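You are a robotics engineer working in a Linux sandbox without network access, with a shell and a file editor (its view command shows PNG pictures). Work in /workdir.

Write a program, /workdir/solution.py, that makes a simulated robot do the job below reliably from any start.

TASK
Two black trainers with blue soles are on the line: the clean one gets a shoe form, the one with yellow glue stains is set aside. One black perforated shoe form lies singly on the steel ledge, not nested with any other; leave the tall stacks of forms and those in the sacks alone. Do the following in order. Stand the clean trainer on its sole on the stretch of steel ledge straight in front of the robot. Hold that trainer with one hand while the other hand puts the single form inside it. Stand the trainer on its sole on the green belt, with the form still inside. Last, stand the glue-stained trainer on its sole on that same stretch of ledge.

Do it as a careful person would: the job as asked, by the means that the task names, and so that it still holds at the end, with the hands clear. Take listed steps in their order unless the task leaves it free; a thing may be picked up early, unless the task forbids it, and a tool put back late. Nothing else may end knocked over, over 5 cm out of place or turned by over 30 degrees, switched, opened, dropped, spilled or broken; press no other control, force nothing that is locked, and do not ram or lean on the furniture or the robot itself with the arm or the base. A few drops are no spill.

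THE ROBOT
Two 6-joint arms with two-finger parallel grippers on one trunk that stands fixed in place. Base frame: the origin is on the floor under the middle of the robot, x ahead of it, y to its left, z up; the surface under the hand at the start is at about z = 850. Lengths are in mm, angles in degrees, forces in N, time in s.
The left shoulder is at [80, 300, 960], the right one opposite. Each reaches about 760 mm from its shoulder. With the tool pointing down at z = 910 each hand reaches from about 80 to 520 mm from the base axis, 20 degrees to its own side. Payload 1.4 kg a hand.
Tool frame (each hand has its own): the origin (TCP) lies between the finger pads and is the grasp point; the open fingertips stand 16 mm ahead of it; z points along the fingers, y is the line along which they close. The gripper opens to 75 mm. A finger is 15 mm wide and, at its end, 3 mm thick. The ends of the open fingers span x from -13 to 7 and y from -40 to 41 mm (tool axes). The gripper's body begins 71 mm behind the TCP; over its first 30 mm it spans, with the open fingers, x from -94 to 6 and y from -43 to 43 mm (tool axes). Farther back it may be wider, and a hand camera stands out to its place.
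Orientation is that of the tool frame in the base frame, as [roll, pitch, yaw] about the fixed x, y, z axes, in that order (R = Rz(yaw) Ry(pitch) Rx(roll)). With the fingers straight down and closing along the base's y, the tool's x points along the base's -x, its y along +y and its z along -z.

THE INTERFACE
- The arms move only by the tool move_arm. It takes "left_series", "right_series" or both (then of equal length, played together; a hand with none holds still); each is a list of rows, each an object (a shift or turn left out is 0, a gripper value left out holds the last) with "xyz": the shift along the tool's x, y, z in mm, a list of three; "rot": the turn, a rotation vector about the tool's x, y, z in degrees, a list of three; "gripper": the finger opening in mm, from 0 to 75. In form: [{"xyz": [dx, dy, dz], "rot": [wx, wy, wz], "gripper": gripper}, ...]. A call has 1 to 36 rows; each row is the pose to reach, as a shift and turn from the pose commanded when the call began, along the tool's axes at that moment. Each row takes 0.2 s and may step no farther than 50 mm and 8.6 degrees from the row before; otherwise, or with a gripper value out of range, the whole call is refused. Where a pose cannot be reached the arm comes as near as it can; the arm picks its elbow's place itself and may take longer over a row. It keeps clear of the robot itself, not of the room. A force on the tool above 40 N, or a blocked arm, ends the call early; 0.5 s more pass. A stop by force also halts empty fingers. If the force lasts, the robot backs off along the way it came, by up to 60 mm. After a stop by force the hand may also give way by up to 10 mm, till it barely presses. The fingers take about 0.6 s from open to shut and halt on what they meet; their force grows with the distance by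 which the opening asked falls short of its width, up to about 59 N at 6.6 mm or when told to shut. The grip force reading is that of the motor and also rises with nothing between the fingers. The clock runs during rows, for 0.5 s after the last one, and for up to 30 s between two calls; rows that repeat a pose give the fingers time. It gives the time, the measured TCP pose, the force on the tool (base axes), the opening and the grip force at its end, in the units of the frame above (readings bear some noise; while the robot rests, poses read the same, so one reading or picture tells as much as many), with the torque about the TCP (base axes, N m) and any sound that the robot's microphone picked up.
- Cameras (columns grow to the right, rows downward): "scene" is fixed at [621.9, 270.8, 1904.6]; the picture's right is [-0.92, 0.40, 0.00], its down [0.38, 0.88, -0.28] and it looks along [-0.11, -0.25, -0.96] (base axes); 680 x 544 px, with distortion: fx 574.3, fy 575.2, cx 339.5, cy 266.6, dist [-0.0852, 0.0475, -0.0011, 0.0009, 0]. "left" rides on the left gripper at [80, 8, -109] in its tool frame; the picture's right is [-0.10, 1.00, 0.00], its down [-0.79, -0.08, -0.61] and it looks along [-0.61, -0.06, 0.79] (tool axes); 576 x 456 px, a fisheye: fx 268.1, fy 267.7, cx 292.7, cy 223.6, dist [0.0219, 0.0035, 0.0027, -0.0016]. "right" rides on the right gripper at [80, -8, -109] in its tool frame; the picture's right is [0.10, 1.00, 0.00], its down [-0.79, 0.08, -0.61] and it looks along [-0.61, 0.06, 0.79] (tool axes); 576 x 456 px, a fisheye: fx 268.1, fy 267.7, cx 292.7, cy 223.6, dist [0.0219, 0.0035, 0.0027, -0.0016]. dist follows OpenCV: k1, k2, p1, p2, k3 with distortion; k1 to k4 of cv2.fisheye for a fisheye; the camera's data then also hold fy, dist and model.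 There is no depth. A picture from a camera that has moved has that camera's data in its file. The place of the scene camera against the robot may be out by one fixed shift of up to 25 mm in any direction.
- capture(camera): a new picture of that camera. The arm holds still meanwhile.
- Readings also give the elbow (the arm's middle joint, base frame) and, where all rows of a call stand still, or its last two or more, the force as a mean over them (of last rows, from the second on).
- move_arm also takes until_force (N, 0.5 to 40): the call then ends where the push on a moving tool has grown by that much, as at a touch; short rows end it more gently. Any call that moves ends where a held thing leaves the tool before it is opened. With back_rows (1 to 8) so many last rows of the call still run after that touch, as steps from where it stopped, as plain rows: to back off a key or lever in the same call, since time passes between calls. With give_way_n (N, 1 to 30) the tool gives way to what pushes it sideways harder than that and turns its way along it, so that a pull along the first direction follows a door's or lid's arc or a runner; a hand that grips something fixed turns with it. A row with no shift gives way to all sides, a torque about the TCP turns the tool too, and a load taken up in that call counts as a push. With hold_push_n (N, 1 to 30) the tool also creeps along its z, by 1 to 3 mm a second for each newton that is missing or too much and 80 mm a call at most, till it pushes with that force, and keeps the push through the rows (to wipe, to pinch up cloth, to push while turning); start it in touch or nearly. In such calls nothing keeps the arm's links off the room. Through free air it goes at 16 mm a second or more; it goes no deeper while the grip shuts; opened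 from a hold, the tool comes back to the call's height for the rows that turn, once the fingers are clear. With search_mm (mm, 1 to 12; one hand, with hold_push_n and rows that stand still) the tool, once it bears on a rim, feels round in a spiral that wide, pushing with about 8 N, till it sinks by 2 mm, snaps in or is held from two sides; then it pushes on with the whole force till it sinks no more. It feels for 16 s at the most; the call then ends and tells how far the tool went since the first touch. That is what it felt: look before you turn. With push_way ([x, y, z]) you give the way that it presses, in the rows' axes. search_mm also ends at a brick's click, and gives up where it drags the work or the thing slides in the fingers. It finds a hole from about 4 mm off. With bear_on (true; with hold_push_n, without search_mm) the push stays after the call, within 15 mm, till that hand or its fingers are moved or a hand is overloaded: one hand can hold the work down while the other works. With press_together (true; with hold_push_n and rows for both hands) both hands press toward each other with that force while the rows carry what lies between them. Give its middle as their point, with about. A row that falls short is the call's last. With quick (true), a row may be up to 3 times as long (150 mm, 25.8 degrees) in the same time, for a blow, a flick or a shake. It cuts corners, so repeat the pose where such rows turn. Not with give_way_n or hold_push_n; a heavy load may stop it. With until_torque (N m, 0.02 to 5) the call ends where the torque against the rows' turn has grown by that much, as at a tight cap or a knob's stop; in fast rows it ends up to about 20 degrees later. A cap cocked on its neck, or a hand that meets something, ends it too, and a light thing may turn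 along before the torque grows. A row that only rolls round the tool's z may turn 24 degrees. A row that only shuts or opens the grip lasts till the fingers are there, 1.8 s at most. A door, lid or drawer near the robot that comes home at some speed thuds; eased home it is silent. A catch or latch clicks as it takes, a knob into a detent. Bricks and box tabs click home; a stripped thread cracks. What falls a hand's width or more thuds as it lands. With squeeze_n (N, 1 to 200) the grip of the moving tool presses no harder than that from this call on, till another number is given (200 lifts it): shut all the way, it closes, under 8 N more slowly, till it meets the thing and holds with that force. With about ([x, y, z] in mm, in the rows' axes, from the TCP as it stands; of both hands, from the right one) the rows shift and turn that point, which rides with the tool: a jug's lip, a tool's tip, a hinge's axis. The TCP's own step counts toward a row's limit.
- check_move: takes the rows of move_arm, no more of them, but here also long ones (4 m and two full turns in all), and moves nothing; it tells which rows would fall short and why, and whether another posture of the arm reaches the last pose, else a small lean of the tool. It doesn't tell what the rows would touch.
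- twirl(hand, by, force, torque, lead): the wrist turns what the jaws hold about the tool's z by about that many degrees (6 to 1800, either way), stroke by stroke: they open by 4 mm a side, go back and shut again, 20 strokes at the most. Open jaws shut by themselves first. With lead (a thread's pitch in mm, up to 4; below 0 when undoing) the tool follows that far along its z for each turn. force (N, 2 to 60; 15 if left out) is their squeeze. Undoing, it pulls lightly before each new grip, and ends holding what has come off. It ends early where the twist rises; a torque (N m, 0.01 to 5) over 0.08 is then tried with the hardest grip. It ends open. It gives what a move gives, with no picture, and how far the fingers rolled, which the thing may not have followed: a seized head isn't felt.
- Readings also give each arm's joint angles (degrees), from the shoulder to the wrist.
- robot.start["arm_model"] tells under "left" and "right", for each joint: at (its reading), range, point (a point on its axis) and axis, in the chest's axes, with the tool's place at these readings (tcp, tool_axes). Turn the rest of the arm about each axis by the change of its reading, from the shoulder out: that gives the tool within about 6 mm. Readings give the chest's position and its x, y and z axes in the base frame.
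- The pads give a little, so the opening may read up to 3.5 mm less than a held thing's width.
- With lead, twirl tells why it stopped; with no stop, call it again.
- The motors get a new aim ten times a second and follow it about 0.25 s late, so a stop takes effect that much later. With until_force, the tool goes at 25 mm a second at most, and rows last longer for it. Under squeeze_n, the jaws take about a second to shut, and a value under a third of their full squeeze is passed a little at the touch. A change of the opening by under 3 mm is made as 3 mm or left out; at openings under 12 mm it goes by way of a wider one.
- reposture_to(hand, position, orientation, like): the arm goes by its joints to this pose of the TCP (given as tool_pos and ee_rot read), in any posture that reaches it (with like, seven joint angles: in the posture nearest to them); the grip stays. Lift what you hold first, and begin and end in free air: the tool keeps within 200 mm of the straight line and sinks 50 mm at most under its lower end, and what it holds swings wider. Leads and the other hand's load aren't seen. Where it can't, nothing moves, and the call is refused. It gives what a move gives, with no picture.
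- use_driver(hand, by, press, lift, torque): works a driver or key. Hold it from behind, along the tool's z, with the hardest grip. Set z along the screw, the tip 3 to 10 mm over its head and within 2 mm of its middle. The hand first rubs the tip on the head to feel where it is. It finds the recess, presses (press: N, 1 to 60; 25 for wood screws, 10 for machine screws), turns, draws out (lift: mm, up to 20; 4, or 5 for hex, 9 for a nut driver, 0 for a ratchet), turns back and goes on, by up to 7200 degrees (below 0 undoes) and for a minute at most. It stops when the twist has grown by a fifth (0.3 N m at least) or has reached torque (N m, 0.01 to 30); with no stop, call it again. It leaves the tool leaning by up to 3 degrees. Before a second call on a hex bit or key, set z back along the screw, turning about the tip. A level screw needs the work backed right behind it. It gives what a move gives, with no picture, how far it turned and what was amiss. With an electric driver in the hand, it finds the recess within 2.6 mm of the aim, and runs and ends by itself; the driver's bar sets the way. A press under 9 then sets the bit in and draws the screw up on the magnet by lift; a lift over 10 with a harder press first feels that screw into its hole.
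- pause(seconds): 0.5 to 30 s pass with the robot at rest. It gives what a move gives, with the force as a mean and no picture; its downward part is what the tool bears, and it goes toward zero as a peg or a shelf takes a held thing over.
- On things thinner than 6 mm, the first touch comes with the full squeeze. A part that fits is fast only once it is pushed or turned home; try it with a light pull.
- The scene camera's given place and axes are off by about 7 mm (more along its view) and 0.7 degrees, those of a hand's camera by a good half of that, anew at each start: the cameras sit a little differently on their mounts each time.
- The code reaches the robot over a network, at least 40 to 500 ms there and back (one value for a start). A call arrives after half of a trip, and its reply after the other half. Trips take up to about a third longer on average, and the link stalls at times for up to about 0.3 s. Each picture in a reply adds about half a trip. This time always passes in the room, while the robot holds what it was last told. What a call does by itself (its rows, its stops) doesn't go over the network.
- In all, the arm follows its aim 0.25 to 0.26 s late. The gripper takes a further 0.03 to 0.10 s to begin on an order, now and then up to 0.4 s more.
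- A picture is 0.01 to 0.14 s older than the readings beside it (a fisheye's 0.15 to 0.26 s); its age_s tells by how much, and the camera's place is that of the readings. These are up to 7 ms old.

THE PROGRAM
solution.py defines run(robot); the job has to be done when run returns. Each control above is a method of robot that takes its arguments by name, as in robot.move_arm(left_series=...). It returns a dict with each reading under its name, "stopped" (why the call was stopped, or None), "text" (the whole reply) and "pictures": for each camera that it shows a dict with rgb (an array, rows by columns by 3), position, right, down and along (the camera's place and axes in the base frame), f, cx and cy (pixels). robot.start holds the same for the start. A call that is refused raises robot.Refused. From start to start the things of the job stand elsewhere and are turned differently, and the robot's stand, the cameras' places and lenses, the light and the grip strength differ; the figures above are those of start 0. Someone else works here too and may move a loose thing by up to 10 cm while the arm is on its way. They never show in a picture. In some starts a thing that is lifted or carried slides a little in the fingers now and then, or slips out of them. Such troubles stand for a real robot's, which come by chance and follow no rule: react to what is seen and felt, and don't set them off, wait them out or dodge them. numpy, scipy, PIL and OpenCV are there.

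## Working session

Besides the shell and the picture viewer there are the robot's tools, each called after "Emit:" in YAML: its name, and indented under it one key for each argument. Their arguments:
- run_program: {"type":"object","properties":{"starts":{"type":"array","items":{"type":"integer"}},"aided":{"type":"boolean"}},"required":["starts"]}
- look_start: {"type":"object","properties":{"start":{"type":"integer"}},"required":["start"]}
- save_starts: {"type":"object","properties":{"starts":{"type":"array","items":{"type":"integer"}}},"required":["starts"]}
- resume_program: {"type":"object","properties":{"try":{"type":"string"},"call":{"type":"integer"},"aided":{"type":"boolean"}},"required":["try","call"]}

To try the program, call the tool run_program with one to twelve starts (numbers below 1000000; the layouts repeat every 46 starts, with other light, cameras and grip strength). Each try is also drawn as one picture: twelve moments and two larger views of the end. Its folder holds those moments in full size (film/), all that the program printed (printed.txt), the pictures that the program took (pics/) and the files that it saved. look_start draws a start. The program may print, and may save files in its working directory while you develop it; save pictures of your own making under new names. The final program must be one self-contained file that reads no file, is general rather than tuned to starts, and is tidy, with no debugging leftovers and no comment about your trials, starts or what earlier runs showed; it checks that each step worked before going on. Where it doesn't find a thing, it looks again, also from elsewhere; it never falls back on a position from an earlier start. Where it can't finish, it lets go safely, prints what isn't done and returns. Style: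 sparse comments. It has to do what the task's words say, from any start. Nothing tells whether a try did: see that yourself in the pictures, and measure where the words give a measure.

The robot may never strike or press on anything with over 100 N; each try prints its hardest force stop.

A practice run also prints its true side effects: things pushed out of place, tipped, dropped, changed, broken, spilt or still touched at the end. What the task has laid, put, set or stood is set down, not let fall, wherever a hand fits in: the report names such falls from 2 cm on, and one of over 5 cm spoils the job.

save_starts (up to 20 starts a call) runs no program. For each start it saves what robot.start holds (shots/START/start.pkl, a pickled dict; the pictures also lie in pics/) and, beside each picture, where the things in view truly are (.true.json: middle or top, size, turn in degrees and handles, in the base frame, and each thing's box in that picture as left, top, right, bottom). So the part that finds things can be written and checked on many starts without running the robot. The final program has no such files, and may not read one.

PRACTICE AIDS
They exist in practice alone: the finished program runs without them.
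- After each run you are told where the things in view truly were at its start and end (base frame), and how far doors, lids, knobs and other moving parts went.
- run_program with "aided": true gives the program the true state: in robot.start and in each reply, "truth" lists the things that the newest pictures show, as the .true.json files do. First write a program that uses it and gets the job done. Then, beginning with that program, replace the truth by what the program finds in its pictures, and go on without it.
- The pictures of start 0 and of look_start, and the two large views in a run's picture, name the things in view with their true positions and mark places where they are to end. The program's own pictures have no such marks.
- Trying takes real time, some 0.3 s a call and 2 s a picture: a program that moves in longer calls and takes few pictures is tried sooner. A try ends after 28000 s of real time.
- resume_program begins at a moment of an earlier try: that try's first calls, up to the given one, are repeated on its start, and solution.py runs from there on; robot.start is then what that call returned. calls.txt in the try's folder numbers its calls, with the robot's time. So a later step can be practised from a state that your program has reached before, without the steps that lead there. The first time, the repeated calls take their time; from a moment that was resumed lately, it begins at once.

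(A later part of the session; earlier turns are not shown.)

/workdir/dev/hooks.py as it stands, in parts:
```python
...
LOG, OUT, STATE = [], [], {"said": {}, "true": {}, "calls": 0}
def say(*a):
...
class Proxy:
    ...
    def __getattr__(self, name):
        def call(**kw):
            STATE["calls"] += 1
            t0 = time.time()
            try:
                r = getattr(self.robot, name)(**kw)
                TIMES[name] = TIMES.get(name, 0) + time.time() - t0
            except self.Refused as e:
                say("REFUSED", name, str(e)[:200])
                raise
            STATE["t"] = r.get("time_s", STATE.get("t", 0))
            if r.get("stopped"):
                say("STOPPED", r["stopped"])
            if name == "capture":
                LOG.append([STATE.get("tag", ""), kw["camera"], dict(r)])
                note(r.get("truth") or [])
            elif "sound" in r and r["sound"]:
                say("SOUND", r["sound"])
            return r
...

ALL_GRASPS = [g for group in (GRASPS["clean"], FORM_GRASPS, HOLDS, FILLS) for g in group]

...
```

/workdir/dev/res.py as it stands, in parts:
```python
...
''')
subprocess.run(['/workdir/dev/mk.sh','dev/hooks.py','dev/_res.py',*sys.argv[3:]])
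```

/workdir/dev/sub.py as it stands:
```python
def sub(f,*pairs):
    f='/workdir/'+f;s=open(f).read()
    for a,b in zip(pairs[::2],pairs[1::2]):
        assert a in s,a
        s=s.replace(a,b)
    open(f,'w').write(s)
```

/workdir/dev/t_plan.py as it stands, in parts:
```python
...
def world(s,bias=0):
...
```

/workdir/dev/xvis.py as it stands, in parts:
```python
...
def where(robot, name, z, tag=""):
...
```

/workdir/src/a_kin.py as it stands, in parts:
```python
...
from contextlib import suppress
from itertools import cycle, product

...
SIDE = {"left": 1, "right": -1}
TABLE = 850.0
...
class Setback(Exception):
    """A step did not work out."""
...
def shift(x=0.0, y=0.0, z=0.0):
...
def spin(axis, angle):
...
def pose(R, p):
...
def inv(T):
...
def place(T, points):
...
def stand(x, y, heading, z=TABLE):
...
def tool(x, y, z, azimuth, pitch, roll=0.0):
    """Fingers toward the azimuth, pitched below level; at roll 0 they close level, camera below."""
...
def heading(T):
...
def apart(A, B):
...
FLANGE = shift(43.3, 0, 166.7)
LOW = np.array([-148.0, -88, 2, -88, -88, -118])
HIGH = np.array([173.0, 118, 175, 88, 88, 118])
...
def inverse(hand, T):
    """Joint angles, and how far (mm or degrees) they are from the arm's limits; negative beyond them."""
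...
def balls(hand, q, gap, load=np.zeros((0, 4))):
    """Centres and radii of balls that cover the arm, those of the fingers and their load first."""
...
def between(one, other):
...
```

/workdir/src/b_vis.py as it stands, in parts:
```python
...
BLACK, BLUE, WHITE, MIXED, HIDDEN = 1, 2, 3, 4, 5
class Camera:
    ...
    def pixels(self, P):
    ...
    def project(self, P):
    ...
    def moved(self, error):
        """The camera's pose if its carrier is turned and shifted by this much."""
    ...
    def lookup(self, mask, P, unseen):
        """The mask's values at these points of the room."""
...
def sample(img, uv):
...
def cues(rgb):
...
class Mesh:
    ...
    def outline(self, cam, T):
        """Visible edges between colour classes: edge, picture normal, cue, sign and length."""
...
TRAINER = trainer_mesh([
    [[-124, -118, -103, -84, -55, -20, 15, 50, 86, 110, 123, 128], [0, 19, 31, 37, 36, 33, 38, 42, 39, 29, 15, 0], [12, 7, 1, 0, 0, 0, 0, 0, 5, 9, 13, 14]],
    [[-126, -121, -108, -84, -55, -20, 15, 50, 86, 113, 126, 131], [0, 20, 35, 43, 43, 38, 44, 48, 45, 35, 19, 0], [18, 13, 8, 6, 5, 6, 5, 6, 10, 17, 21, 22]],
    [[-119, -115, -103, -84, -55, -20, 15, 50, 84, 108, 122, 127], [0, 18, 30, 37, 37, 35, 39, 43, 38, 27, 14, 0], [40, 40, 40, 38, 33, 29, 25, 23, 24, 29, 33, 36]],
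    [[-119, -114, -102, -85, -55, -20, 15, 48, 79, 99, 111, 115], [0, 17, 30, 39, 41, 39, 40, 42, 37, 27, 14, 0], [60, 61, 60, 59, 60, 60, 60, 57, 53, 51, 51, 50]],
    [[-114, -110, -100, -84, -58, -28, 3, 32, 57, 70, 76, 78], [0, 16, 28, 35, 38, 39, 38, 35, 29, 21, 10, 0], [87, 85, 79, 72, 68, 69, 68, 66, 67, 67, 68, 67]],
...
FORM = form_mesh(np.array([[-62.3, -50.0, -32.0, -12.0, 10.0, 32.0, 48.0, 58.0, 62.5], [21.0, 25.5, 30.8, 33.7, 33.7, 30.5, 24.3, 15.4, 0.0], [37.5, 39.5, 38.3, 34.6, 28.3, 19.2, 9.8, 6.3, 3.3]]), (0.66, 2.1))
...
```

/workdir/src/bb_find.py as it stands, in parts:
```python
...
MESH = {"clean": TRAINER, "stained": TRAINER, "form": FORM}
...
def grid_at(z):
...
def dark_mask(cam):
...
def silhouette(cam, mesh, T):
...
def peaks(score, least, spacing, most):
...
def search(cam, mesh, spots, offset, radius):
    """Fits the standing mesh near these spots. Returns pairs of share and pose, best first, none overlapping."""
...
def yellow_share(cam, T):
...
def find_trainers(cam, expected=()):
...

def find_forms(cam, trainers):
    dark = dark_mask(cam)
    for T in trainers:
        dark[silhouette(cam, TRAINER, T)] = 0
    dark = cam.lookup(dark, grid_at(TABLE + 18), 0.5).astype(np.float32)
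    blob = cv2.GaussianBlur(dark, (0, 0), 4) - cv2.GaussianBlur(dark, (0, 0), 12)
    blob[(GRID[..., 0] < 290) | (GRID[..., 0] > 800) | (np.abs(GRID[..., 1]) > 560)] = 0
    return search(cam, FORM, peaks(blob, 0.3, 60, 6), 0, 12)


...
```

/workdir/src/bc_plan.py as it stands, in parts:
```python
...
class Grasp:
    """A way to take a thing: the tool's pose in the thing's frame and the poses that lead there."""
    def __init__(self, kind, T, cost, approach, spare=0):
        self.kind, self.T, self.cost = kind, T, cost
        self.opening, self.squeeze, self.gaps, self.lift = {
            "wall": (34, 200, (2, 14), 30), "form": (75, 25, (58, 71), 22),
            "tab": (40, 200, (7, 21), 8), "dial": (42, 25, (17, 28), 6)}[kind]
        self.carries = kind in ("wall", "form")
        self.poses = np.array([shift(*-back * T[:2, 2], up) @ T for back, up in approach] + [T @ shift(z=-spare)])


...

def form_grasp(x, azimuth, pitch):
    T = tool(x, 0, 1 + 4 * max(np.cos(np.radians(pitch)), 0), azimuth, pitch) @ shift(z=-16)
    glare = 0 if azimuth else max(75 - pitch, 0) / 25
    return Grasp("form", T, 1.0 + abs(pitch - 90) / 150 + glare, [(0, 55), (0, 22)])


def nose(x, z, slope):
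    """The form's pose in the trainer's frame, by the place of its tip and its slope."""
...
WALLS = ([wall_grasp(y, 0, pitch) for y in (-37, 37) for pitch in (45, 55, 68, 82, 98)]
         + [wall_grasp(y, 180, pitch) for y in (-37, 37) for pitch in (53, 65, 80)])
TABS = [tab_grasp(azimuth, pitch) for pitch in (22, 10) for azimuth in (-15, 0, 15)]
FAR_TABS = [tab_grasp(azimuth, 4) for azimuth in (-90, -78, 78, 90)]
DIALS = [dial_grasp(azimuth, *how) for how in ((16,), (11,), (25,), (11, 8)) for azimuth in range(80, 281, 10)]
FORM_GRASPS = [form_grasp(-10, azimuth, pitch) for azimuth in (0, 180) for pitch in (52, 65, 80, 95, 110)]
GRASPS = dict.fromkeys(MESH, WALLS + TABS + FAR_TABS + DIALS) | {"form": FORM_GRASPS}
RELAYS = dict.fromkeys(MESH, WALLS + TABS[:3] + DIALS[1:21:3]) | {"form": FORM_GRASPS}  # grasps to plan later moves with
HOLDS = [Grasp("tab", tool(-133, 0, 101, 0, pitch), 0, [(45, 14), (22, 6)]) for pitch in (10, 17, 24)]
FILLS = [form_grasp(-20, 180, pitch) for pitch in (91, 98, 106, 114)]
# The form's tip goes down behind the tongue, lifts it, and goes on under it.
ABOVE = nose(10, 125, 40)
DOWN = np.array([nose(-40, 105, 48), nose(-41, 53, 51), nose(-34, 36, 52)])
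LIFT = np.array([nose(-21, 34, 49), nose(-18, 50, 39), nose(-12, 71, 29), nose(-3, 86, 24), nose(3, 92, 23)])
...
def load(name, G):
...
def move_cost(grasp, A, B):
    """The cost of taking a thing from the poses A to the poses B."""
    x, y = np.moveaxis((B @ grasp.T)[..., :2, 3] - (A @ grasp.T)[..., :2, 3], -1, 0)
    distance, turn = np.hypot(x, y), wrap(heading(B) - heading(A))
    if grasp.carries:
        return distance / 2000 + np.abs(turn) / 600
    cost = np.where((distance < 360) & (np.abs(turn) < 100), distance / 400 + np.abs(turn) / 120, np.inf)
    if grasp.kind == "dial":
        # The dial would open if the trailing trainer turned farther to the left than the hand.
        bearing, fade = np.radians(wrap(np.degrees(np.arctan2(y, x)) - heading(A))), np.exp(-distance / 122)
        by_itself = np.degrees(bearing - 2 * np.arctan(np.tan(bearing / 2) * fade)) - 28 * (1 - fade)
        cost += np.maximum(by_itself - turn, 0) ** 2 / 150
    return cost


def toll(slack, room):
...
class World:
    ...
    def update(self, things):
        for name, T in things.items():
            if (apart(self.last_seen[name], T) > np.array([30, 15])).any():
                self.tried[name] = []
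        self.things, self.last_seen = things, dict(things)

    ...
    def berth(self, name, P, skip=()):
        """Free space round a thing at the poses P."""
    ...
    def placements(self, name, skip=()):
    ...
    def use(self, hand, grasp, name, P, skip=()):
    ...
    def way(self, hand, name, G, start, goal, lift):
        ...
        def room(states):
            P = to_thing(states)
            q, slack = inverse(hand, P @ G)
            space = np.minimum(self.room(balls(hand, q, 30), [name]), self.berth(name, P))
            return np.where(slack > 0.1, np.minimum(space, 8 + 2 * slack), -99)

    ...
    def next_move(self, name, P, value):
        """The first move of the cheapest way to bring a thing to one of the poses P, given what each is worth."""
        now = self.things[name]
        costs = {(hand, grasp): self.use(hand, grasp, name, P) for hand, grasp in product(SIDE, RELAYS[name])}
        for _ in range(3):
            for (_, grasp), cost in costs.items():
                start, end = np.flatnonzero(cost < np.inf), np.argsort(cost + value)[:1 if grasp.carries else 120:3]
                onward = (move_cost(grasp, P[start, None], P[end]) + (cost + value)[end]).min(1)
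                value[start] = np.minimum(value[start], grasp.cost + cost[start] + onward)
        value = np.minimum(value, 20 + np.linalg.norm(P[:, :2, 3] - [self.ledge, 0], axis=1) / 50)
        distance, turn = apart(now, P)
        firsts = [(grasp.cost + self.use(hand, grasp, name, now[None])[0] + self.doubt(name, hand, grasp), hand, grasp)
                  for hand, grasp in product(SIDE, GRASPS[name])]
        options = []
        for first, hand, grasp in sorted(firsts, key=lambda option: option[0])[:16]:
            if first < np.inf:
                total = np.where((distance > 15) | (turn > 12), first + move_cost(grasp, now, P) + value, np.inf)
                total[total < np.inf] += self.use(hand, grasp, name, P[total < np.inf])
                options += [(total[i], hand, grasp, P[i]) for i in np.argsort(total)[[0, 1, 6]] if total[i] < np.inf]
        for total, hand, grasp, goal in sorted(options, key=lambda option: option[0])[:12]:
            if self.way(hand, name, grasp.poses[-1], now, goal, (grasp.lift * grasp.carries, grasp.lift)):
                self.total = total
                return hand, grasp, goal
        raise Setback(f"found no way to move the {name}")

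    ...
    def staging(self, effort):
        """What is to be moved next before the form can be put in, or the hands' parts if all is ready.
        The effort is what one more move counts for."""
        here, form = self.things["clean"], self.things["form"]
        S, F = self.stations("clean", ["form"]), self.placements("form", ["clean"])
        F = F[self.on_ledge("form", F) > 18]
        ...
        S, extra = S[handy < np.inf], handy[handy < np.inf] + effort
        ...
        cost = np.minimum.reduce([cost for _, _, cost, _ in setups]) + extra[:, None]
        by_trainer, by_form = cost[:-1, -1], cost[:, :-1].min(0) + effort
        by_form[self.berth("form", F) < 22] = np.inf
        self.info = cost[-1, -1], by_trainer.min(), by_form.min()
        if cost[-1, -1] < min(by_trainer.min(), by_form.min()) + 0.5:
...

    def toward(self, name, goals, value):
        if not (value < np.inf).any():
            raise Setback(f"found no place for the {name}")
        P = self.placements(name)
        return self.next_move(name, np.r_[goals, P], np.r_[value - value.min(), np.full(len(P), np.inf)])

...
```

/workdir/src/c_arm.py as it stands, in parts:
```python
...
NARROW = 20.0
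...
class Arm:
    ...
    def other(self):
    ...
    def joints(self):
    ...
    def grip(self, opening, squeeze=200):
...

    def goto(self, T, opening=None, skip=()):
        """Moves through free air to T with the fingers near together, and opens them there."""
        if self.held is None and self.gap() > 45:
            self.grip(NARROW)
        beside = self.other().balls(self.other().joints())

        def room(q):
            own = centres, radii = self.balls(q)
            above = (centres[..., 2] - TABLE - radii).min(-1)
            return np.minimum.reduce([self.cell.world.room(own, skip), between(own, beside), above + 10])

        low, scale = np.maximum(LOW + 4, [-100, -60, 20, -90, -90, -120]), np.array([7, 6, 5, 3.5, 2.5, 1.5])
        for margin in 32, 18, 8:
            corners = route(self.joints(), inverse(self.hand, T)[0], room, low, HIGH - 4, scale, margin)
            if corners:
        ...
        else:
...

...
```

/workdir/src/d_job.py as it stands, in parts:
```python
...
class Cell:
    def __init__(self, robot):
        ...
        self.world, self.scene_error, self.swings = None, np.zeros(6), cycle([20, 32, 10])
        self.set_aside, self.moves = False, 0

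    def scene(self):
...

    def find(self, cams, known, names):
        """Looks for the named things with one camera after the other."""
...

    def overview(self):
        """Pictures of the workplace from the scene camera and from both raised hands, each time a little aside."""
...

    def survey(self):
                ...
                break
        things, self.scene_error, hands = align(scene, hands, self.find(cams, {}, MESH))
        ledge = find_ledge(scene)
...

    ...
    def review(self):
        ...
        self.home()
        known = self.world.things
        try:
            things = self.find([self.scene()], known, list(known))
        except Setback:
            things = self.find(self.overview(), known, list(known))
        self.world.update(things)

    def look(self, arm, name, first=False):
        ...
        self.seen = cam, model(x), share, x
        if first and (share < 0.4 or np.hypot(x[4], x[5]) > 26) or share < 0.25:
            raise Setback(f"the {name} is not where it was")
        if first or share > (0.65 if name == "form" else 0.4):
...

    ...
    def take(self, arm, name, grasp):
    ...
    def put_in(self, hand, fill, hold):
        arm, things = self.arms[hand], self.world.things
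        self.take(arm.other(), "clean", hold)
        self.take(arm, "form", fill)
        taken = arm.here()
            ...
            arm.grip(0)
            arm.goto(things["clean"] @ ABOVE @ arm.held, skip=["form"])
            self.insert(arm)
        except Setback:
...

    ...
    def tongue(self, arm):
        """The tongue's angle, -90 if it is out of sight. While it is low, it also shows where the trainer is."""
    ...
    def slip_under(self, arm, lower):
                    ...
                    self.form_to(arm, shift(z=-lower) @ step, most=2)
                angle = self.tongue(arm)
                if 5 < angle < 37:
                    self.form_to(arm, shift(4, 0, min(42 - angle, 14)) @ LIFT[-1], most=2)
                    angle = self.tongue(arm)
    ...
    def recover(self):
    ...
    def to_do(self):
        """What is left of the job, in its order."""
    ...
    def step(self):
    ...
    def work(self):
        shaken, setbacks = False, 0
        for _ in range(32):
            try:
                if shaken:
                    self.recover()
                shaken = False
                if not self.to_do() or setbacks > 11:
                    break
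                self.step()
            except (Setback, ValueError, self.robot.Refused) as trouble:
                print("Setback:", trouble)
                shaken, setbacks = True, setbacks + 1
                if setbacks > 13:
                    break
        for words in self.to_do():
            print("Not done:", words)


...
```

View /workdir/view/a.png

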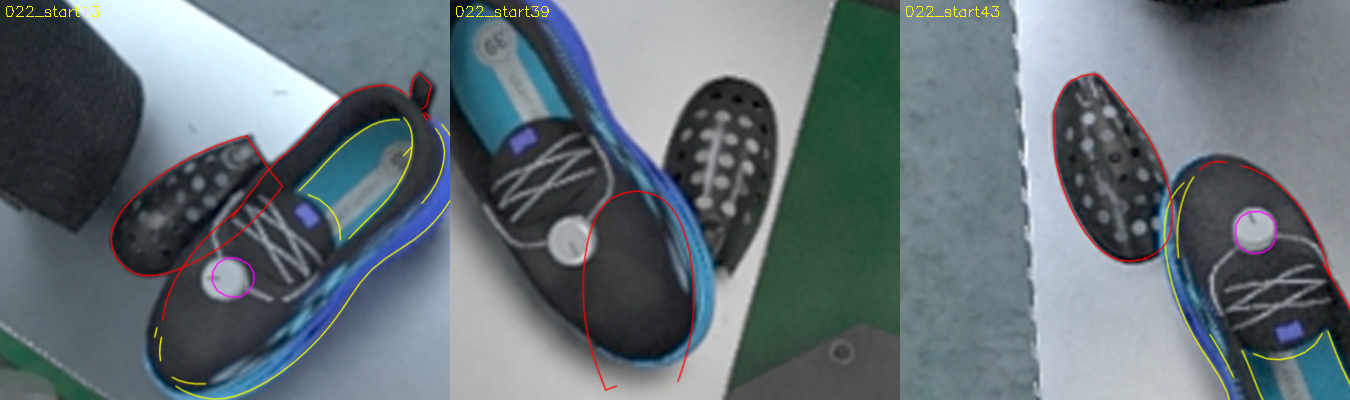

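```bash
cd /workdir; cp -r src dev/old/src_022; cat > /tmp/e.py <<'E'
exec(open('/workdir/dev/sub.py').read())
sub('src/bb_find.py','''def find_forms(cam, trainers):
    dark = dark_mask(cam)
    for T in trainers:
        dark[silhouette(cam, TRAINER, T)] = 0
    dark = cam.lookup(dark, grid_at(TABLE + 18), 0.5).astype(np.float32)
''','''def is_filled(cam, T):
    """Whether something dark hides the light blue insole behind the tongue."""
    x, y = np.meshgrid(np.arange(-72, -40, 3), np.arange(-12, 13, 3))
    rgb = sample(cam.img, cam.project(place(T, np.dstack([x, y, 0 * x + 48]))))
    return np.median(cues(rgb)[BLUE])


def find_forms(cam, trainers, expected=()):
    covered = sum((silhouette(cam, TRAINER, T) for T in trainers), 0 * cam.blind) > 0
    dark = cam.lookup(dark_mask(cam) & ~covered, grid_at(TABLE + 18), 0.5).astype(np.float32)
    cam = copy(cam)
    cam.blind = cam.blind | covered
''','''    return search(cam, FORM, peaks(blob, 0.3, 60, 6), 0, 12)''','''    return search(cam, FORM, peaks(blob, 0.3, 60, 6) + [T[:2, 3] for T in expected], 0, 12)''')
sub('src/a_kin.py','from itertools','from copy import copy\nfrom itertools')
E
python /tmp/e.py; cat > dev/t_near.py <<'E'
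exec(open('/workdir/dev/env.py').read())
def things(tr):
    out={}
    yl=next((x['top'][1] for x in tr if x['name']=='steel ledge'),None)
    for x in tr:
        n=x['name']
        if n in('trainer','glue-stained trainer'): out[n[0]]=stand(*x['centre'][:2],x['yaw']+90)
        if n=='shoe form' and x['centre'][2]<905 and (yl is None or -350<x['centre'][1]-yl<310): out['f']=stand(*x['centre'][:2],x['yaw']+90)
    return out
for run in sorted(glob.glob('runs/02[12]_*'))[int(sys.argv[1])::2]:
    L=pickle.load(open(f'{run}/log.pkl','rb'))
    R=[r for t,c,r in L if c=='scene'];row=[]
    for r in (R[:6]+R[6:][-1:]):
        cam=Camera(r['pictures']['scene']);th=things(r['truth'])
        tr=[T for s,T in find_trainers(cam) if s>0.75][:2]
        C=[T for T in tr if 't' in th and apart(T,th['t'])[0]<45]
        inside='f' in th and 't' in th and apart(th['f'],th['t'])[0]<50
        s=('I' if inside else 'e')+('%.2f'%is_filled(cam,C[0]) if C else '?')
        if len(sys.argv)>2:
            fo=find_forms(cam,tr,[th['f']] if 'f' in th and not inside else [])
            good=max([s for s,T in fo if not inside and 'f' in th and apart(T,th['f'])[0]<45],default=0)
            bad=max([(s,T[:2,3].round()) for s,T in fo if inside or 'f' not in th or apart(T,th['f'])[0]>=45],default=(0,0),key=lambda a:a[0])
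            s+=' %.2f/%.2f'%(good,bad[0])+(str(bad[1]) if bad[0]>1.15 else '')
        row.append(s)
    print(run[5:],' | '.join(row),flush=True)
E
(python dev/t_near.py 0 1 > /tmp/p0.txt & python dev/t_near.py 1 1 > /tmp/p1.txt; wait); cat /tmp/p0.txt /tmp/p1.txt
```

```text
021_start0 e0.19 1.50/1.11 | e0.18 1.50/1.11 | e0.19 0.95/1.16[287. 414.] | e0.18 1.50/1.10 | e0.18 0.00/1.02 | e0.19 1.50/1.10 | e0.07 0.00/1.07
021_start17 e0.25 1.50/1.04 | e0.26 1.50/1.00 | e0.26 0.84/0.93 | e0.26 1.50/1.04 | e0.25 0.93/1.01 | e0.25 1.50/1.03 | e0.16 0.00/0.99
021_start25 e0.33 1.50/0.88 | e0.33 0.75/0.88 | e0.33 1.50/0.88 | e0.13 1.50/0.87 | e0.16 1.50/0.90 | e0.17 1.50/0.88 | I-0.01 0.00/0.88
022_start0 e0.19 1.50/1.10 | e0.19 1.50/1.11 | e0.18 1.41/1.08 | e0.18 1.41/1.07 | e0.19 1.41/1.10 | e0.19 1.41/1.12 | e0.19 1.42/1.14
022_start13 e0.62 1.50/1.02 | e0.62 1.50/1.01 | e0.62 0.68/1.01 | e0.62 1.50/1.01 | e0.62 0.75/1.01 | e0.63 1.50/1.02 | e0.41 1.45/1.01
022_start2 e0.67 1.50/0.94 | e0.67 0.90/1.10 | e0.67 1.50/0.93 | e0.42 1.50/0.93 | e0.41 1.50/0.96 | e? 1.25/0.94 | I0.05 0.00/0.94
022_start28 e0.69 1.50/1.23[ 429. -400.] | e0.69 1.50/1.25[ 429. -400.] | e0.69 1.50/1.25[ 429. -400.] | e0.69 1.50/1.23[ 429. -400.] | e0.69 1.50/1.23[ 429. -400.] | e0.70 1.50/1.25[ 429. -400.] | e0.69 1.50/1.23[ 429. -400.]
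022_start37 e0.22 1.49/1.17[ 379. -346.] | e0.22 0.66/1.18[ 379. -346.] | e0.22 1.49/1.18[ 379. -346.] | e0.22 1.49/1.18[ 379. -346.] | e0.22 1.49/1.14 | e? 1.48/1.06 | I0.06 0.00/1.18[ 379. -346.]
022_start43 e0.22 1.50/1.01 | e0.21 0.70/1.00 | e0.22 1.50/1.03 | e0.23 0.68/1.00 | e0.22 1.50/1.00 | e0.22 0.00/1.03 | e0.19 1.50/1.03
021_start14 e0.18 1.49/1.12 | e0.19 0.72/1.11 | e0.18 1.50/1.10 | e0.49 1.50/1.11 | e0.47 1.50/1.12 | e0.23 1.50/1.12 | I0.03 0.00/1.11
021_start2 e0.67 1.50/0.94 | e0.68 0.82/0.97 | e0.67 1.50/0.94 | e0.66 1.50/0.94 | e0.67 1.50/0.94 | e0.68 1.50/0.94 | e0.67 1.50/0.95
021_start7 e0.24 1.50/0.95 | e0.24 0.85/1.05 | e0.24 1.50/1.04 | e0.25 1.50/1.03 | e0.26 1.50/1.03 | e? 1.50/1.14 | e-0.00 0.00/1.07
022_start11 e0.30 1.50/0.90 | e0.29 0.00/0.90 | e0.29 1.50/0.91 | e0.27 1.50/0.91 | e0.28 1.50/0.91 | e0.26 1.50/0.91 | I0.06 0.00/0.90
022_start17 e0.25 1.50/1.04 | e0.25 0.85/0.91 | e0.26 1.50/1.04 | e0.22 1.50/0.91 | e0.24 1.50/1.00 | e? 1.50/0.85 | I0.11 0.00/1.07
022_start25 e0.33 1.50/0.88 | e0.32 0.80/0.88 | e0.33 1.50/0.89 | e? 1.50/1.03 | e? 1.35/0.90 | e? 1.35/0.88 | e? 1.34/0.89
022_start33 e0.19 1.50/1.00 | e0.19 0.78/1.00 | e0.20 1.50/1.00 | e0.20 1.50/1.00 | e0.20 1.50/1.00 | e0.19 1.50/1.00 | e0.19 1.50/1.00
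022_start39 e0.39 1.50/0.90 | e0.38 1.50/0.96 | e0.38 1.50/0.90 | e0.38 0.56/0.95 | e0.38 1.50/0.89 | e? 1.50/1.10 | e? 1.17/1.00
022_start7 e0.24 1.50/0.95 | e0.25 1.50/1.03 | e0.24 1.50/1.06 | e0.24 1.50/1.04 | e0.24 1.50/1.03 | e0.25 0.77/1.03 | I0.04 0.00/1.05
```

```bash
cd /workdir; cat > /tmp/e.py <<'E'
exec(open('/workdir/dev/sub.py').read())
sub('src/bb_find.py','''    rgb = sample(cam.img, cam.project(place(T, np.dstack([x, y, 0 * x + 48]))))
    return np.median(cues(rgb)[BLUE])
''','''    opening, toe = (sample(cam.img, cam.project(place(T @ shift(*to), np.dstack([x, y, 0 * x]))))
                    for to in ((0, 0, 52), (144, 0, 60)))
    return np.log(np.percentile(opening[..., 1:].mean(2), 30) / np.median(toe[..., 1:].mean(2)))
''')
E
python /tmp/e.py; sed -i 's/R\[:6\]+R\[6:\]\[-1:\]/R[:1]+R[2:][-5:]/' dev/t_near.py; (python dev/t_near.py 0 > /tmp/p0.txt & python dev/t_near.py 1 > /tmp/p1.txt; wait); cat /tmp/p0.txt /tmp/p1.txt
```

```text
021_start0 e1.27 | e-1.01 | e-1.00 | e-0.99 | e-0.96 | e-1.01
021_start17 e0.87 | e-0.82 | e-0.82 | e-0.87 | e-0.86 | e-0.86
021_start25 e0.97 | I-0.26 | I-0.26 | I-0.30 | I-0.28 | I-0.25
022_start0 e1.27 | e1.27 | e1.27 | e1.27 | e1.27 | e1.28
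022_start13 e1.02 | e0.94 | e0.94 | e0.95 | e0.95 | e0.95
022_start2 e1.08 | I-0.21 | I-0.48 | I-0.26 | I-0.22 | I-0.26
022_start28 e1.03 | e1.04 | e1.03 | e1.05 | e1.05 | e1.04
022_start37 e1.21 | I-0.28 | I-0.28 | I-0.27 | I-0.26 | I-0.27
022_start43 e1.17 | e0.95 | e0.92 | e0.94 | e0.95 | e0.93
021_start14 e1.17 | I-0.25 | I-0.23 | I-0.26 | I-0.24 | I-0.24
021_start2 e1.08 | e1.07 | e1.07 | e1.08 | e1.07 | e1.06
021_start7 e1.10 | e-0.72 | e-0.68 | e-0.71 | e-0.73 | e-0.70
022_start11 e1.29 | I-0.16 | I-0.19 | I-0.16 | I-0.18 | I-0.16
022_start17 e0.87 | I-0.33 | I-0.35 | I-0.34 | I-0.38 | I-0.36
022_start25 e0.97 | e? | e? | e? | e? | e?
022_start33 e1.18 | e1.18 | e1.19 | e1.19 | e1.19 | e1.19
022_start39 e1.28 | e? | e? | e? | e? | e?
022_start7 e1.10 | I-0.27 | I-0.28 | I-0.25 | I-0.29 | I-0.27
```

```bash
cd /workdir; cat > dev/t_aside.py <<'E'
exec(open('/workdir/dev/env.py').read())
L=pickle.load(open('runs/022_start7/log.pkl','rb'))
r=L[47][2];cam=Camera(r['pictures']['right']);cam.blind=r['fit'][2]
side=-1
right, along = np.array([-0.097 * side, 0.995, -0.001]), np.array([-0.609, -0.060 * side, 0.791])
mount=pose(Rot.from_matrix(np.c_[right, np.cross(along, right), along]).as_matrix(), [80, 7.9 * side, -109.4])
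G=FILLS[0].T;S=stand(0,0,0)
def info(step):
    cam.tool=S@step@G;cam.T=cam.tool@mount;cam.pivot=cam.tool[:3,3]
    model = lambda x: inv(cam.moved([*x[:3], 0, 0, x[3]])) @ shift(x[4], x[5]) @ S @ spin(Z, x[6])
    x=np.zeros(7);e,n,cue,sg,l=TRAINER.outline(cam,model(x));P=TRAINER.points[TRAINER.edges[e]].mean(1)
    f=lambda v:(cam.pixels(place(model(v),P))*n).sum(1)
    J=np.stack([(f(x+d)-f(x))/0.05 for d in np.eye(7)*0.05],1);w=np.minimum(l,12)/12/4
    C=np.linalg.inv(J.T*w@J+np.diag(np.array([3, 3, 3, 6, 12, 12, 2.5])**-2.))
    return int(l.sum()),[int(l[cue==k].sum()) for k in (1,2,3)],np.sqrt(np.diag(C))
for name,st in [('above',ABOVE),('down0',DOWN[0]),('down1',DOWN[1])]+[(f'x{x} y{y} s{s} z{z}',shift(y=y)@nose(x,z,s)) for x,z,s in((10,125,40),(50,125,40),(30,125,25),(60,125,25)) for y in(0,50,80,-80)]:
    print(name,*info(st))
E
python dev/t_aside.py
```

```text
above 307 [124, 182, 0] [0.9 2.2 2.  1.5 5.1 2.5 2. ]
down0 241 [141, 100, 0] [1.  2.  2.1 1.1 6.6 3.3 2. ]
down1 514 [287, 227, 0] [0.6 0.8 1.9 0.7 1.1 2.8 1.9]
x10 y0 s40 z125 307 [124, 182, 0] [0.9 2.2 2.  1.5 5.1 2.5 2. ]
x10 y50 s40 z125 429 [170, 258, 0] [0.8 1.  2.  1.4 3.3 2.4 1.9]
x10 y80 s40 z125 548 [298, 249, 0] [0.6 0.8 1.9 1.5 3.6 2.1 1.9]
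x10 y-80 s40 z125 501 [221, 279, 0] [0.6 0.8 1.9 1.6 3.5 2.1 1.9]
x50 y0 s40 z125 167 [111, 0, 55] [1.7 2.7 2.  2.2 4.4 3.8 2. ]
x50 y50 s40 z125 404 [181, 122, 100] [0.9 0.8 1.9 1.7 2.6 2.6 1.9]
x50 y80 s40 z125 601 [261, 203, 135] [0.6 0.6 1.9 1.7 2.9 1.8 1.9]
x50 y-80 s40 z125 399 [165, 169, 64] [0.9 0.7 1.9 2.  3.  2.5 1.9]
x30 y0 s25 z125 145 [132, 0, 12] [2.6 2.6 2.2 2.9 3.9 4.8 2.1]
x30 y50 s25 z125 442 [211, 156, 74] [0.9 1.  1.9 1.7 2.4 3.1 1.9]
x30 y80 s25 z125 625 [275, 252, 96] [0.6 0.7 1.9 1.4 3.  1.9 1.9]
x30 y-80 s25 z125 455 [189, 255, 10] [0.7 0.9 1.9 1.7 3.4 2.2 1.9]
x60 y0 s25 z125 210 [118, 0, 91] [1.2 2.4 2.4 2.8 4.  3.5 2.1]
x60 y50 s25 z125 462 [216, 114, 131] [0.7 1.  1.9 1.7 2.6 2.1 1.9]
x60 y80 s25 z125 544 [226, 181, 136] [0.7 0.7 1.9 1.5 3.  1.9 1.9]
x60 y-80 s25 z125 423 [152, 140, 130] [0.8 0.8 1.9 1.8 3.1 2.6 1.9]
```

```bash
cd /workdir; cat > /tmp/e.py <<'E'
exec(open('/workdir/dev/sub.py').read())
sub('src/bb_find.py','''    return np.log(np.percentile(opening[..., 1:].mean(2), 30) / np.median(toe[..., 1:].mean(2)))
''','''    return np.percentile(opening[..., 1:].mean(2), 30) < 1.45 * np.median(toe[..., 1:].mean(2))
''')
sub('src/a_kin.py','[-148.0, -88, 2,','[-148.0, -88, 26,')
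sub('src/bc_plan.py',
'''"form": (75, 25, (58, 71), 22)''','''"form": (75, 20, (58, 71), 22)''',
'''def form_grasp(x, azimuth, pitch):
    T = tool(x, 0, 1 + 4 * max(np.cos(np.radians(pitch)), 0), azimuth, pitch) @ shift(z=-16)
    glare = 0 if azimuth else max(75 - pitch, 0) / 25
    return Grasp("form", T, 1.0 + abs(pitch - 90) / 150 + glare, [(0, 55), (0, 22)])
''','''def form_grasp(x, azimuth, pitch, lean=0):
    """The pads have to meet near the widest place, or they squeeze the form out."""
    flat = max(np.cos(np.radians(pitch)), 0)
    tips = tool(x if azimuth else x + 25 * flat, 0, 1 + 4 * flat, azimuth, pitch)
    glare = 0 if azimuth else max(75 - pitch, 0) / 25
    return Grasp("form", shift(z=0.6 * abs(lean)) @ spin(X, lean) @ tips @ shift(z=-16),
                 1.0 + abs(pitch - 90) / 150 + glare + abs(lean) / 3, [(0, 55), (0, 22)])
''',
'''GRASPS = dict.fromkeys(MESH, WALLS + TABS + FAR_TABS + DIALS) | {"form": FORM_GRASPS}
''','''ODD_FORM_GRASPS = [form_grasp(-10, *how) for how in product((0, 180), (47, 58, 72, 88, 102, 120), (0, -8, 8))]
GRASPS = dict.fromkeys(MESH, WALLS + TABS + FAR_TABS + DIALS) | {"form": FORM_GRASPS + ODD_FORM_GRASPS}
''',
'''# The form's tip goes down behind the tongue, lifts it, and goes on under it.
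ABOVE = nose(10, 125, 40)
''','''# From beside the trainer the form's tip goes down behind the tongue, lifts it, and goes on under it.
BESIDE = shift(y=[80, -80, 45, -45, 0]) @ nose(35, 125, 40)
''',
'''- 28 * (1 - fade)
        cost += np.maximum(by_itself - turn, 0) ** 2 / 150
''','''- 8 * (1 - fade)
        return cost + np.maximum(by_itself - turn, 0) ** 2 / 150
    # A forefoot that skids sideways lags, and tips the trainer if the tab is held from the side.
    x, y = np.moveaxis(((B - A) @ [60, 0, 0, 1])[..., :2], -1, 0)
    course = np.radians(heading(A) + turn / 2)
    skid = np.abs(y * np.cos(course) - x * np.sin(course)) + np.hypot(x, y) * np.abs(turn) / 250
    return cost + (skid / (16 if grasp in FAR_TABS else 65)) ** 2
''','''16 if grasp in FAR_TABS else 65)) ** 2
    return cost
''','''16 if grasp in FAR_TABS else 65)) ** 2
''',
'''self.berth(name, P))
            return np.where''','''self.berth(name, P) - 15 * (not lift[0]))
            return np.where''',
'''        costs = {(hand, grasp): self.use(hand, grasp, name, P) for hand, grasp in product(SIDE, RELAYS[name])}
        for _ in range(3):
            for (_, grasp), cost in costs.items():
                start, end = np.flatnonzero(cost < np.inf), np.argsort(cost + value)[:1 if grasp.carries else 120:3]
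                onward = (move_cost(grasp, P[start, None], P[end]) + (cost + value)[end]).min(1)
''','''        costs = {(hand, grasp): self.use(hand, grasp, name, P) for hand, grasp in product(SIDE, RELAYS[name])}
        landing = {True: 0, False: 5 * np.exp((25 - self.berth(name, P)) / 14)}  # drags end less exactly than carries
        for _ in range(3):
            for (_, grasp), cost in costs.items():
                rest = cost + value + landing[grasp.carries]
                start, end = np.flatnonzero(cost < np.inf), np.argsort(rest)[:1 if grasp.carries else 180:3]
                onward = (move_cost(grasp, P[start, None], P[end]) + rest[end]).min(1)
''',
'''                total = np.where((distance > 15) | (turn > 12), first + move_cost(grasp, now, P) + value, np.inf)
''','''                total = first + move_cost(grasp, now, P) + value + landing[grasp.carries]
                total[(distance < 15) & (turn < 12)] = np.inf
''',
'''        by_trainer, by_form = cost[:-1, -1], cost[:, :-1].min(0) + effort
        by_form[self.berth("form", F) < 22] = np.inf
''','''        by_trainer = cost[:-1, -1] + toll(99, self.berth("clean", S[:-1]) - 16)
        by_form = cost[:, :-1].min(0) + effort + toll(99, self.berth("form", F) - 16)
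''',
'''        if not (value < np.inf).any():
            raise Setback(f"found no place for the {name}")
        P = self.placements(name)
''','''        goals, value, P = goals[value < np.inf], value[value < np.inf], self.placements(name)
        if not len(goals):
            raise Setback(f"found no place for the {name}")
''')
sub('src/c_arm.py','''    def goto(self, T, opening=None, skip=()):
''','''    def room(self, q, skip):
        own = centres, radii = self.balls(q)
        above = (centres[..., 2] - TABLE - radii).min(-1)
        beside = between(own, self.other().balls(self.other().joints()))
        return np.minimum.reduce([self.cell.world.room(own, skip), beside, above + 10])

    def goto(self, T, opening=None, skip=()):
''','''        beside = self.other().balls(self.other().joints())

        def room(q):
            own = centres, radii = self.balls(q)
            above = (centres[..., 2] - TABLE - radii).min(-1)
            return np.minimum.reduce([self.cell.world.room(own, skip), between(own, beside), above + 10])

''','''''','''inverse(self.hand, T)[0], room, low,''','''inverse(self.hand, T)[0], lambda q: self.room(q, skip), low,''',
'[-100, -60, 20,','[-100, -60, 30,')
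s=open('/workdir/src/d_job.py').read()
a,b=s.index('    def find(self'),s.index('    def overview')
s=s[:a]+'''    def find(self, cams):
        """Looks for the things with one camera after the other. A form inside the clean trainer is left out."""
        known = self.world.things if self.world else {}
        found, trainers = {}, []
        for cam in cams:
            for score, T in find_trainers(cam, [known[k] for k in known if k != "form"]):
                if score > 0.75 and len(trainers) < 2 and all(apart(T, other)[0] > 85 for other, _ in trainers):
                    trainers.append((T, yellow_share(cam, T)))
            if len(trainers) == 2:
                def fit(order):
                    moved = sum(apart(known[k], T)[0] for k, (T, _) in zip(MESH, order) if k in known)
                    return 100 * (order[1][1] - order[0][1]) - moved / 200
                found.update((k, T) for k, (T, _) in zip(MESH, max(trainers, trainers[::-1], key=fit)))
                if known and is_filled(cams[0], found["clean"]):
                    return {k: found[k] for k in ("clean", "stained")}
            for score, T in find_forms(cam, [T for T, _ in trainers], [known[k] for k in known if k == "form"]):
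                if score > (1.15 if known and self.world.berth("form", T, MESH) > 5 else 1.32):
                    found.setdefault("form", T)
            if len(found) == len(MESH):
                return found
        raise Setback("did not find: " + ", ".join(k for k in MESH if k not in found))

'''+s[b:]
open('/workdir/src/d_job.py','w').write(s)
sub('src/d_job.py','self.find(cams, {}, MESH)','self.find(cams)',
'''        known = self.world.things
        try:
            things = self.find([self.scene()], known, list(known))
        except Setback:
            things = self.find(self.overview(), known, list(known))
''','''        try:
            things = self.find([self.scene()])
        except Setback:
            things = self.find(self.overview())
''',
'''        if first and (share < 0.4 or np.hypot(x[4], x[5]) > 26) or share < 0.25:
''','''        loose = arm.held is None
        if first and (share < 0.4 or np.hypot(x[4], x[5]) > (28 if loose else 45)) or loose and share < 0.25:
''',
'''        self.take(arm.other(), "clean", hold)
''','''        seen = things["clean"]
        self.take(arm.other(), "clean", hold)
        things["clean"] = seen
''',
'''            arm.goto(things["clean"] @ ABOVE @ arm.held, skip=["form"])
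''','''            q, slack = inverse(hand, seen @ BESIDE @ arm.held)
            best = np.argmin(toll(slack, arm.room(q, ["form"])) - np.abs(BESIDE[:, 1, 3]) / 30)
            arm.goto(seen @ BESIDE[best] @ arm.held, skip=["form"])
''',
'''        angle = self.tongue(arm)
        arm.grip(NARROW)
''','''        self.seated = -38 < self.tongue(arm) < 12
        arm.grip(NARROW)
''','self.set_aside, self.moves = False, 0','self.seated, self.set_aside, self.moves = False, False, 0',
'''        shaken, setbacks = False, 0
        for _ in range(32):
            try:
                if shaken:
                    self.recover()
                shaken = False
                if not self.to_do() or setbacks > 11:
                    break
                self.step()
            except (Setback, ValueError, self.robot.Refused) as trouble:
                print("Setback:", trouble)
                shaken, setbacks = True, setbacks + 1
                if setbacks > 13:
                    break
        for words in self.to_do():
            print("Not done:", words)
''','''        shaken, in_a_row = False, 0
        for round_ in range(34):
            try:
                if shaken:
                    self.recover()
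                shaken = False
                if not self.to_do() or in_a_row > 4 or round_ > 30:
                    break
                self.step()
                in_a_row = 0
            except (Setback, ValueError, self.robot.Refused) as trouble:
                print("Setback:", trouble)
                shaken, in_a_row = True, in_a_row + 1
                if in_a_row > 4 and not any(arm.working for arm in self.arms.values()):
                    break
        for words in self.to_do():
            print("Not done:", words)
        if len(self.to_do()) < 3 and not self.seated:
            print("Not sure: the form may not lie flat in the trainer")
''')
sub('src/bc_plan.py','''        for name, T in things.items():
            if (apart(self.last_seen[name], T)''','''        for name, T in things.items():
            if name not in self.last_seen or (apart(self.last_seen[name], T)''')
sub('dev/hooks.py','''                say("STOPPED", r["stopped"])
''','''                say("STOPPED", r["stopped"][:70], [r[h + "_joint angles"] for h in SIDE if h in r["stopped"]], [r[h + "_tool_pos"] for h in SIDE if h in r["stopped"]], str(kw)[-150:] if "blocked" in r["stopped"] else "")
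            if STATE["t"] > 1100:
                raise Enough
''','(GRASPS["clean"], FORM_GRASPS,','(GRASPS["clean"], GRASPS["form"],')
E
python /tmp/e.py; cat dev/t_plan.py; dev/mk.sh dev/hooks.py && time dev/plans
```

```text
exec(open('/workdir/dev/t_far.py').read().split("if __name__")[0])
import time
def world(s,bias=0):
    o,led=things(s);o['stained']=o.pop('glue');st=np.zeros(GRID.shape[:2],bool)
    for x,y,h in((6,346,12),(-3,-395,-10),(57,-507,10)): st|=distance_to([(-34,30,35,400)],stand(led[0]+x+bias,led[1]+y,h),grid_at(900))<0
    return World({k:shift(bias,0,TABLE-T[2,3])@T for k,T in o.items()},led[0]+bias,st.astype(np.uint8))
def desc(g):
    z=g.T[:3,2];return f'{g.kind}{np.degrees(np.arctan2(z[1],z[0])):.0f}/{np.degrees(np.arcsin(-z[2])):.0f}'
def fmt(T): return '%.0f,%.0f,%.0f'%(*T[:2,3],heading(T))
if __name__=='__main__':
  for s in eval(sys.argv[1]):
    if s not in STARTS: continue
    w=world(s);line=f'{s:2d}';t=time.time();rng=np.random.default_rng(s)
    def do(name,m):
        global line
        hand,g,goal=m;line+=f' {name[0].upper()}{hand[0]}:{desc(g)}>{fmt(goal)}'+(f'[{w.total:.0f}]' if w.total>5 else '');w.things[name]=shift(*rng.normal(size=2)*5)@goal@spin(Z,rng.normal()*3)
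    try:
        for i in range(8):
            name,m=w.staging(1.5+0.7*max(i-2,0))
            if not name: line+=f' FILL {m[0][0]} {desc(m[1])} {desc(m[2])} [{w.info[0]:.1f}]';break
            do(name,m)
        else: line+=' LOOP'
        del w.things['form']
        for i in range(4):
            if w.on_belt('clean',w.things['clean'])>5: break
            do('clean',w.to_belt())
        for i in range(4):
            if w.on_ledge('stained',w.things['stained'])>0: break
            do('stained',w.to_ledge())
    except Setback as e: line+=' FAIL '+str(e)
    print(line,'%.0fs'%(time.time()-t),flush=True)
 0 Fl Cld170 Clw180 FILLl82 [2.6] Crw0 Clt0 Srd100 9s
 1 Fr Crt0 Clw0 FILLr89 [2.0] Clw0 Crt0 Srw0 9s
 2 Fr Cld110[8] Crw180 FILLr89 [1.8] Clw0 Crt0 Srd-150 9s
 3 Fr Cld-140[6] Crw180 FILLr89 [2.1] Clw0 Clt0 Srd-170 Srw180 11s
 4 Fl Cld-90[11] Cld-170 Clw180 FILLl89 [1.8] Crw0 Clt0 Slt15 Slw0 11s
 5 Fr Crd180 Crw180 FILLr89 [2.5] Clw0 Crt0 Srd140 8s
 6 Fr Crd-100 Crw180 FILLr89 [1.7] Clw0 Crt0 Slt0 Srw0 10s
 7 Fr Crt78[8] Crt0 Clw0 FILLr89 [1.9] Clw0 Crt0 Srd-110 Srw180 13s
 8 Fr Fr Crt0 Clw0 FILLr89 [2.4] Clw0 Crt0 Srd-120 11s
 9 Fl Crd-150 Crw180 FILLr74 [3.3] Clw0 Crt0 Srd180 Srw180 11s
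10 Fr Crd170 Crw180 FILLr89 [2.3] Clw0 Crt0 Srt0 Srw0 12s
11 Fr Cld-120[15] Crd-130 Crw180 FILLr89 [1.8] Clw0 Crt0 Srt-15[5] Srw0 13s
12 Fl Cld80[5] Clw180 FILLl89 [1.8] Crw0 Crt0 Srd120 10s
13 Fl Cld-170[8] Clw180 FILLl89 [1.9] Crw0 Crt0 Srd180 9s
14 Fl Fl Fl Cld130 Clw180 FILLl66 [3.0] Cld-120 Sld-90[10] Slw180 10s
15 Fl Fl Clt90[11] Clw0 Crw0 FILLl89 [2.4] Crw0 Crt0 FAIL found no way to move the stained 14s
16 Fl Cld180 Clw180 FILLl89 [2.8] Crw0 Crt0 Srd130 10s
17 Clt-15 Clw0 FILLr82 [2.6] Clw0 Srd-110 Slw180 8s
18 Fl Cld-170 Clw180 FILLl89 [1.9] Crw0 Crt0 Srd120 10s
19 Fl Crd160[6] Crw180 Clw180 FILLl89 [2.3] Crw0 Crt0 Srw0 9s
20 Fr Clw0 FILLr89 [2.0] Clw0 Crt0 Srt0 Srw0 8s
22 Fr Fl Cld-150[8] Cld180 Clw180 FILLl89 [2.4] Crw0 Clt0 Srd100 13s
23 Fl Clw0 FILLr82 [4.2] Clw0 Clt0 Srd130 7s
24 Fr Cld-170 Crw180 FILLr82 [2.2] Clw0 Crt0 Srd150 11s
25 Fr Fr Fr Crt90[9] Clt0 Clw0 FILLr89 [3.9] Clw0 Clt0 Srt0 Srw0 10s
26 Fl Fl Crd160 Crw180 FILLr66 [2.9] Clw0 Crt0 Srd90 10s
27 Fl Cld110 Clw180 FILLl89 [1.9] Crw0 Crt0 Srw0 9s
28 Fl Fr Clt78[9] Clw0 FILLr89 [3.0] Clw0 Crt0 Srt0 Srw0 7s
29 Fl Cld-120[8] Cld-170 Clw180 FILLl89 [1.9] Crw0 Clt0 Srd90 10s
30 Fr Crt0 Crw0 FILLl89 [2.3] Crw0 Crt0 Srd110 9s
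31 Fr Crd-150 Crw180 FILLr89 [2.3] Clw0 Crt0 Srd150 10s
32 Fl Clt0 Crw0 FILLl89 [2.8] Crw0 Clt0 Srd-170[12] Slw180 11s
33 Fl Fr Crt0 Clw0 FILLr89 [3.1] Clw0 Clt0 Srd90 7s
34 Fl Clt0 Clw0 Crw0 FILLl74 [2.1] Crw0 Clt0 Slt0 Slw0 13s
35 Fr Fr Crt0 Clw0 FILLr89 [2.6] Clw0 Crt0 Srd-120 Srw180 14s
36 Fr Fr Fr Cld180[8] Clw180 FILLl89 [2.6] Crw0 Crt0 Srd160 11s
37 Fl Cld180 Clw180 FILLl89 [2.6] Crw0 Clt0 Slt78[9] Slt0 Slw0 13s
38 Fr Crd-90 Crw180 FILLr89 [1.8] Clw0 Crt0 Srd-130 10s
39 Fl Fr Crt-78[8] Crt0 Clw0 FILLr89 [2.5] Clw0 Crt0 Srd180 14s
40 Fl Cld180[8] Crd-170 Crw180 FILLr74 [2.8] Clw0 Crt0 Srt0 Srw0 11s
41 Fr Fr Cld-160 Crw180 FILLr89 [1.8] Clw0 Crt0 Srw0 11s
42 Fl Crd-160[7] Crw180 FILLr66 [3.2] Clw0 Crt0 Srw0 8s
43 Fl Clt15 Clw0 FILLr74 [2.9] Clw0 Crt0 Srt0 Srw0 11s
44 Fl Cld170[7] Clw180 FILLl89 [2.4] Crw0 Clw0 Slt15 Slw0 11s
45 Fl Cld160 Clw180 FILLl82 [2.7] Crw0 Clt0 Slt0 Slw0 12s
real	3m55.457s
user	7m30.395s
sys	0m14.617s
```

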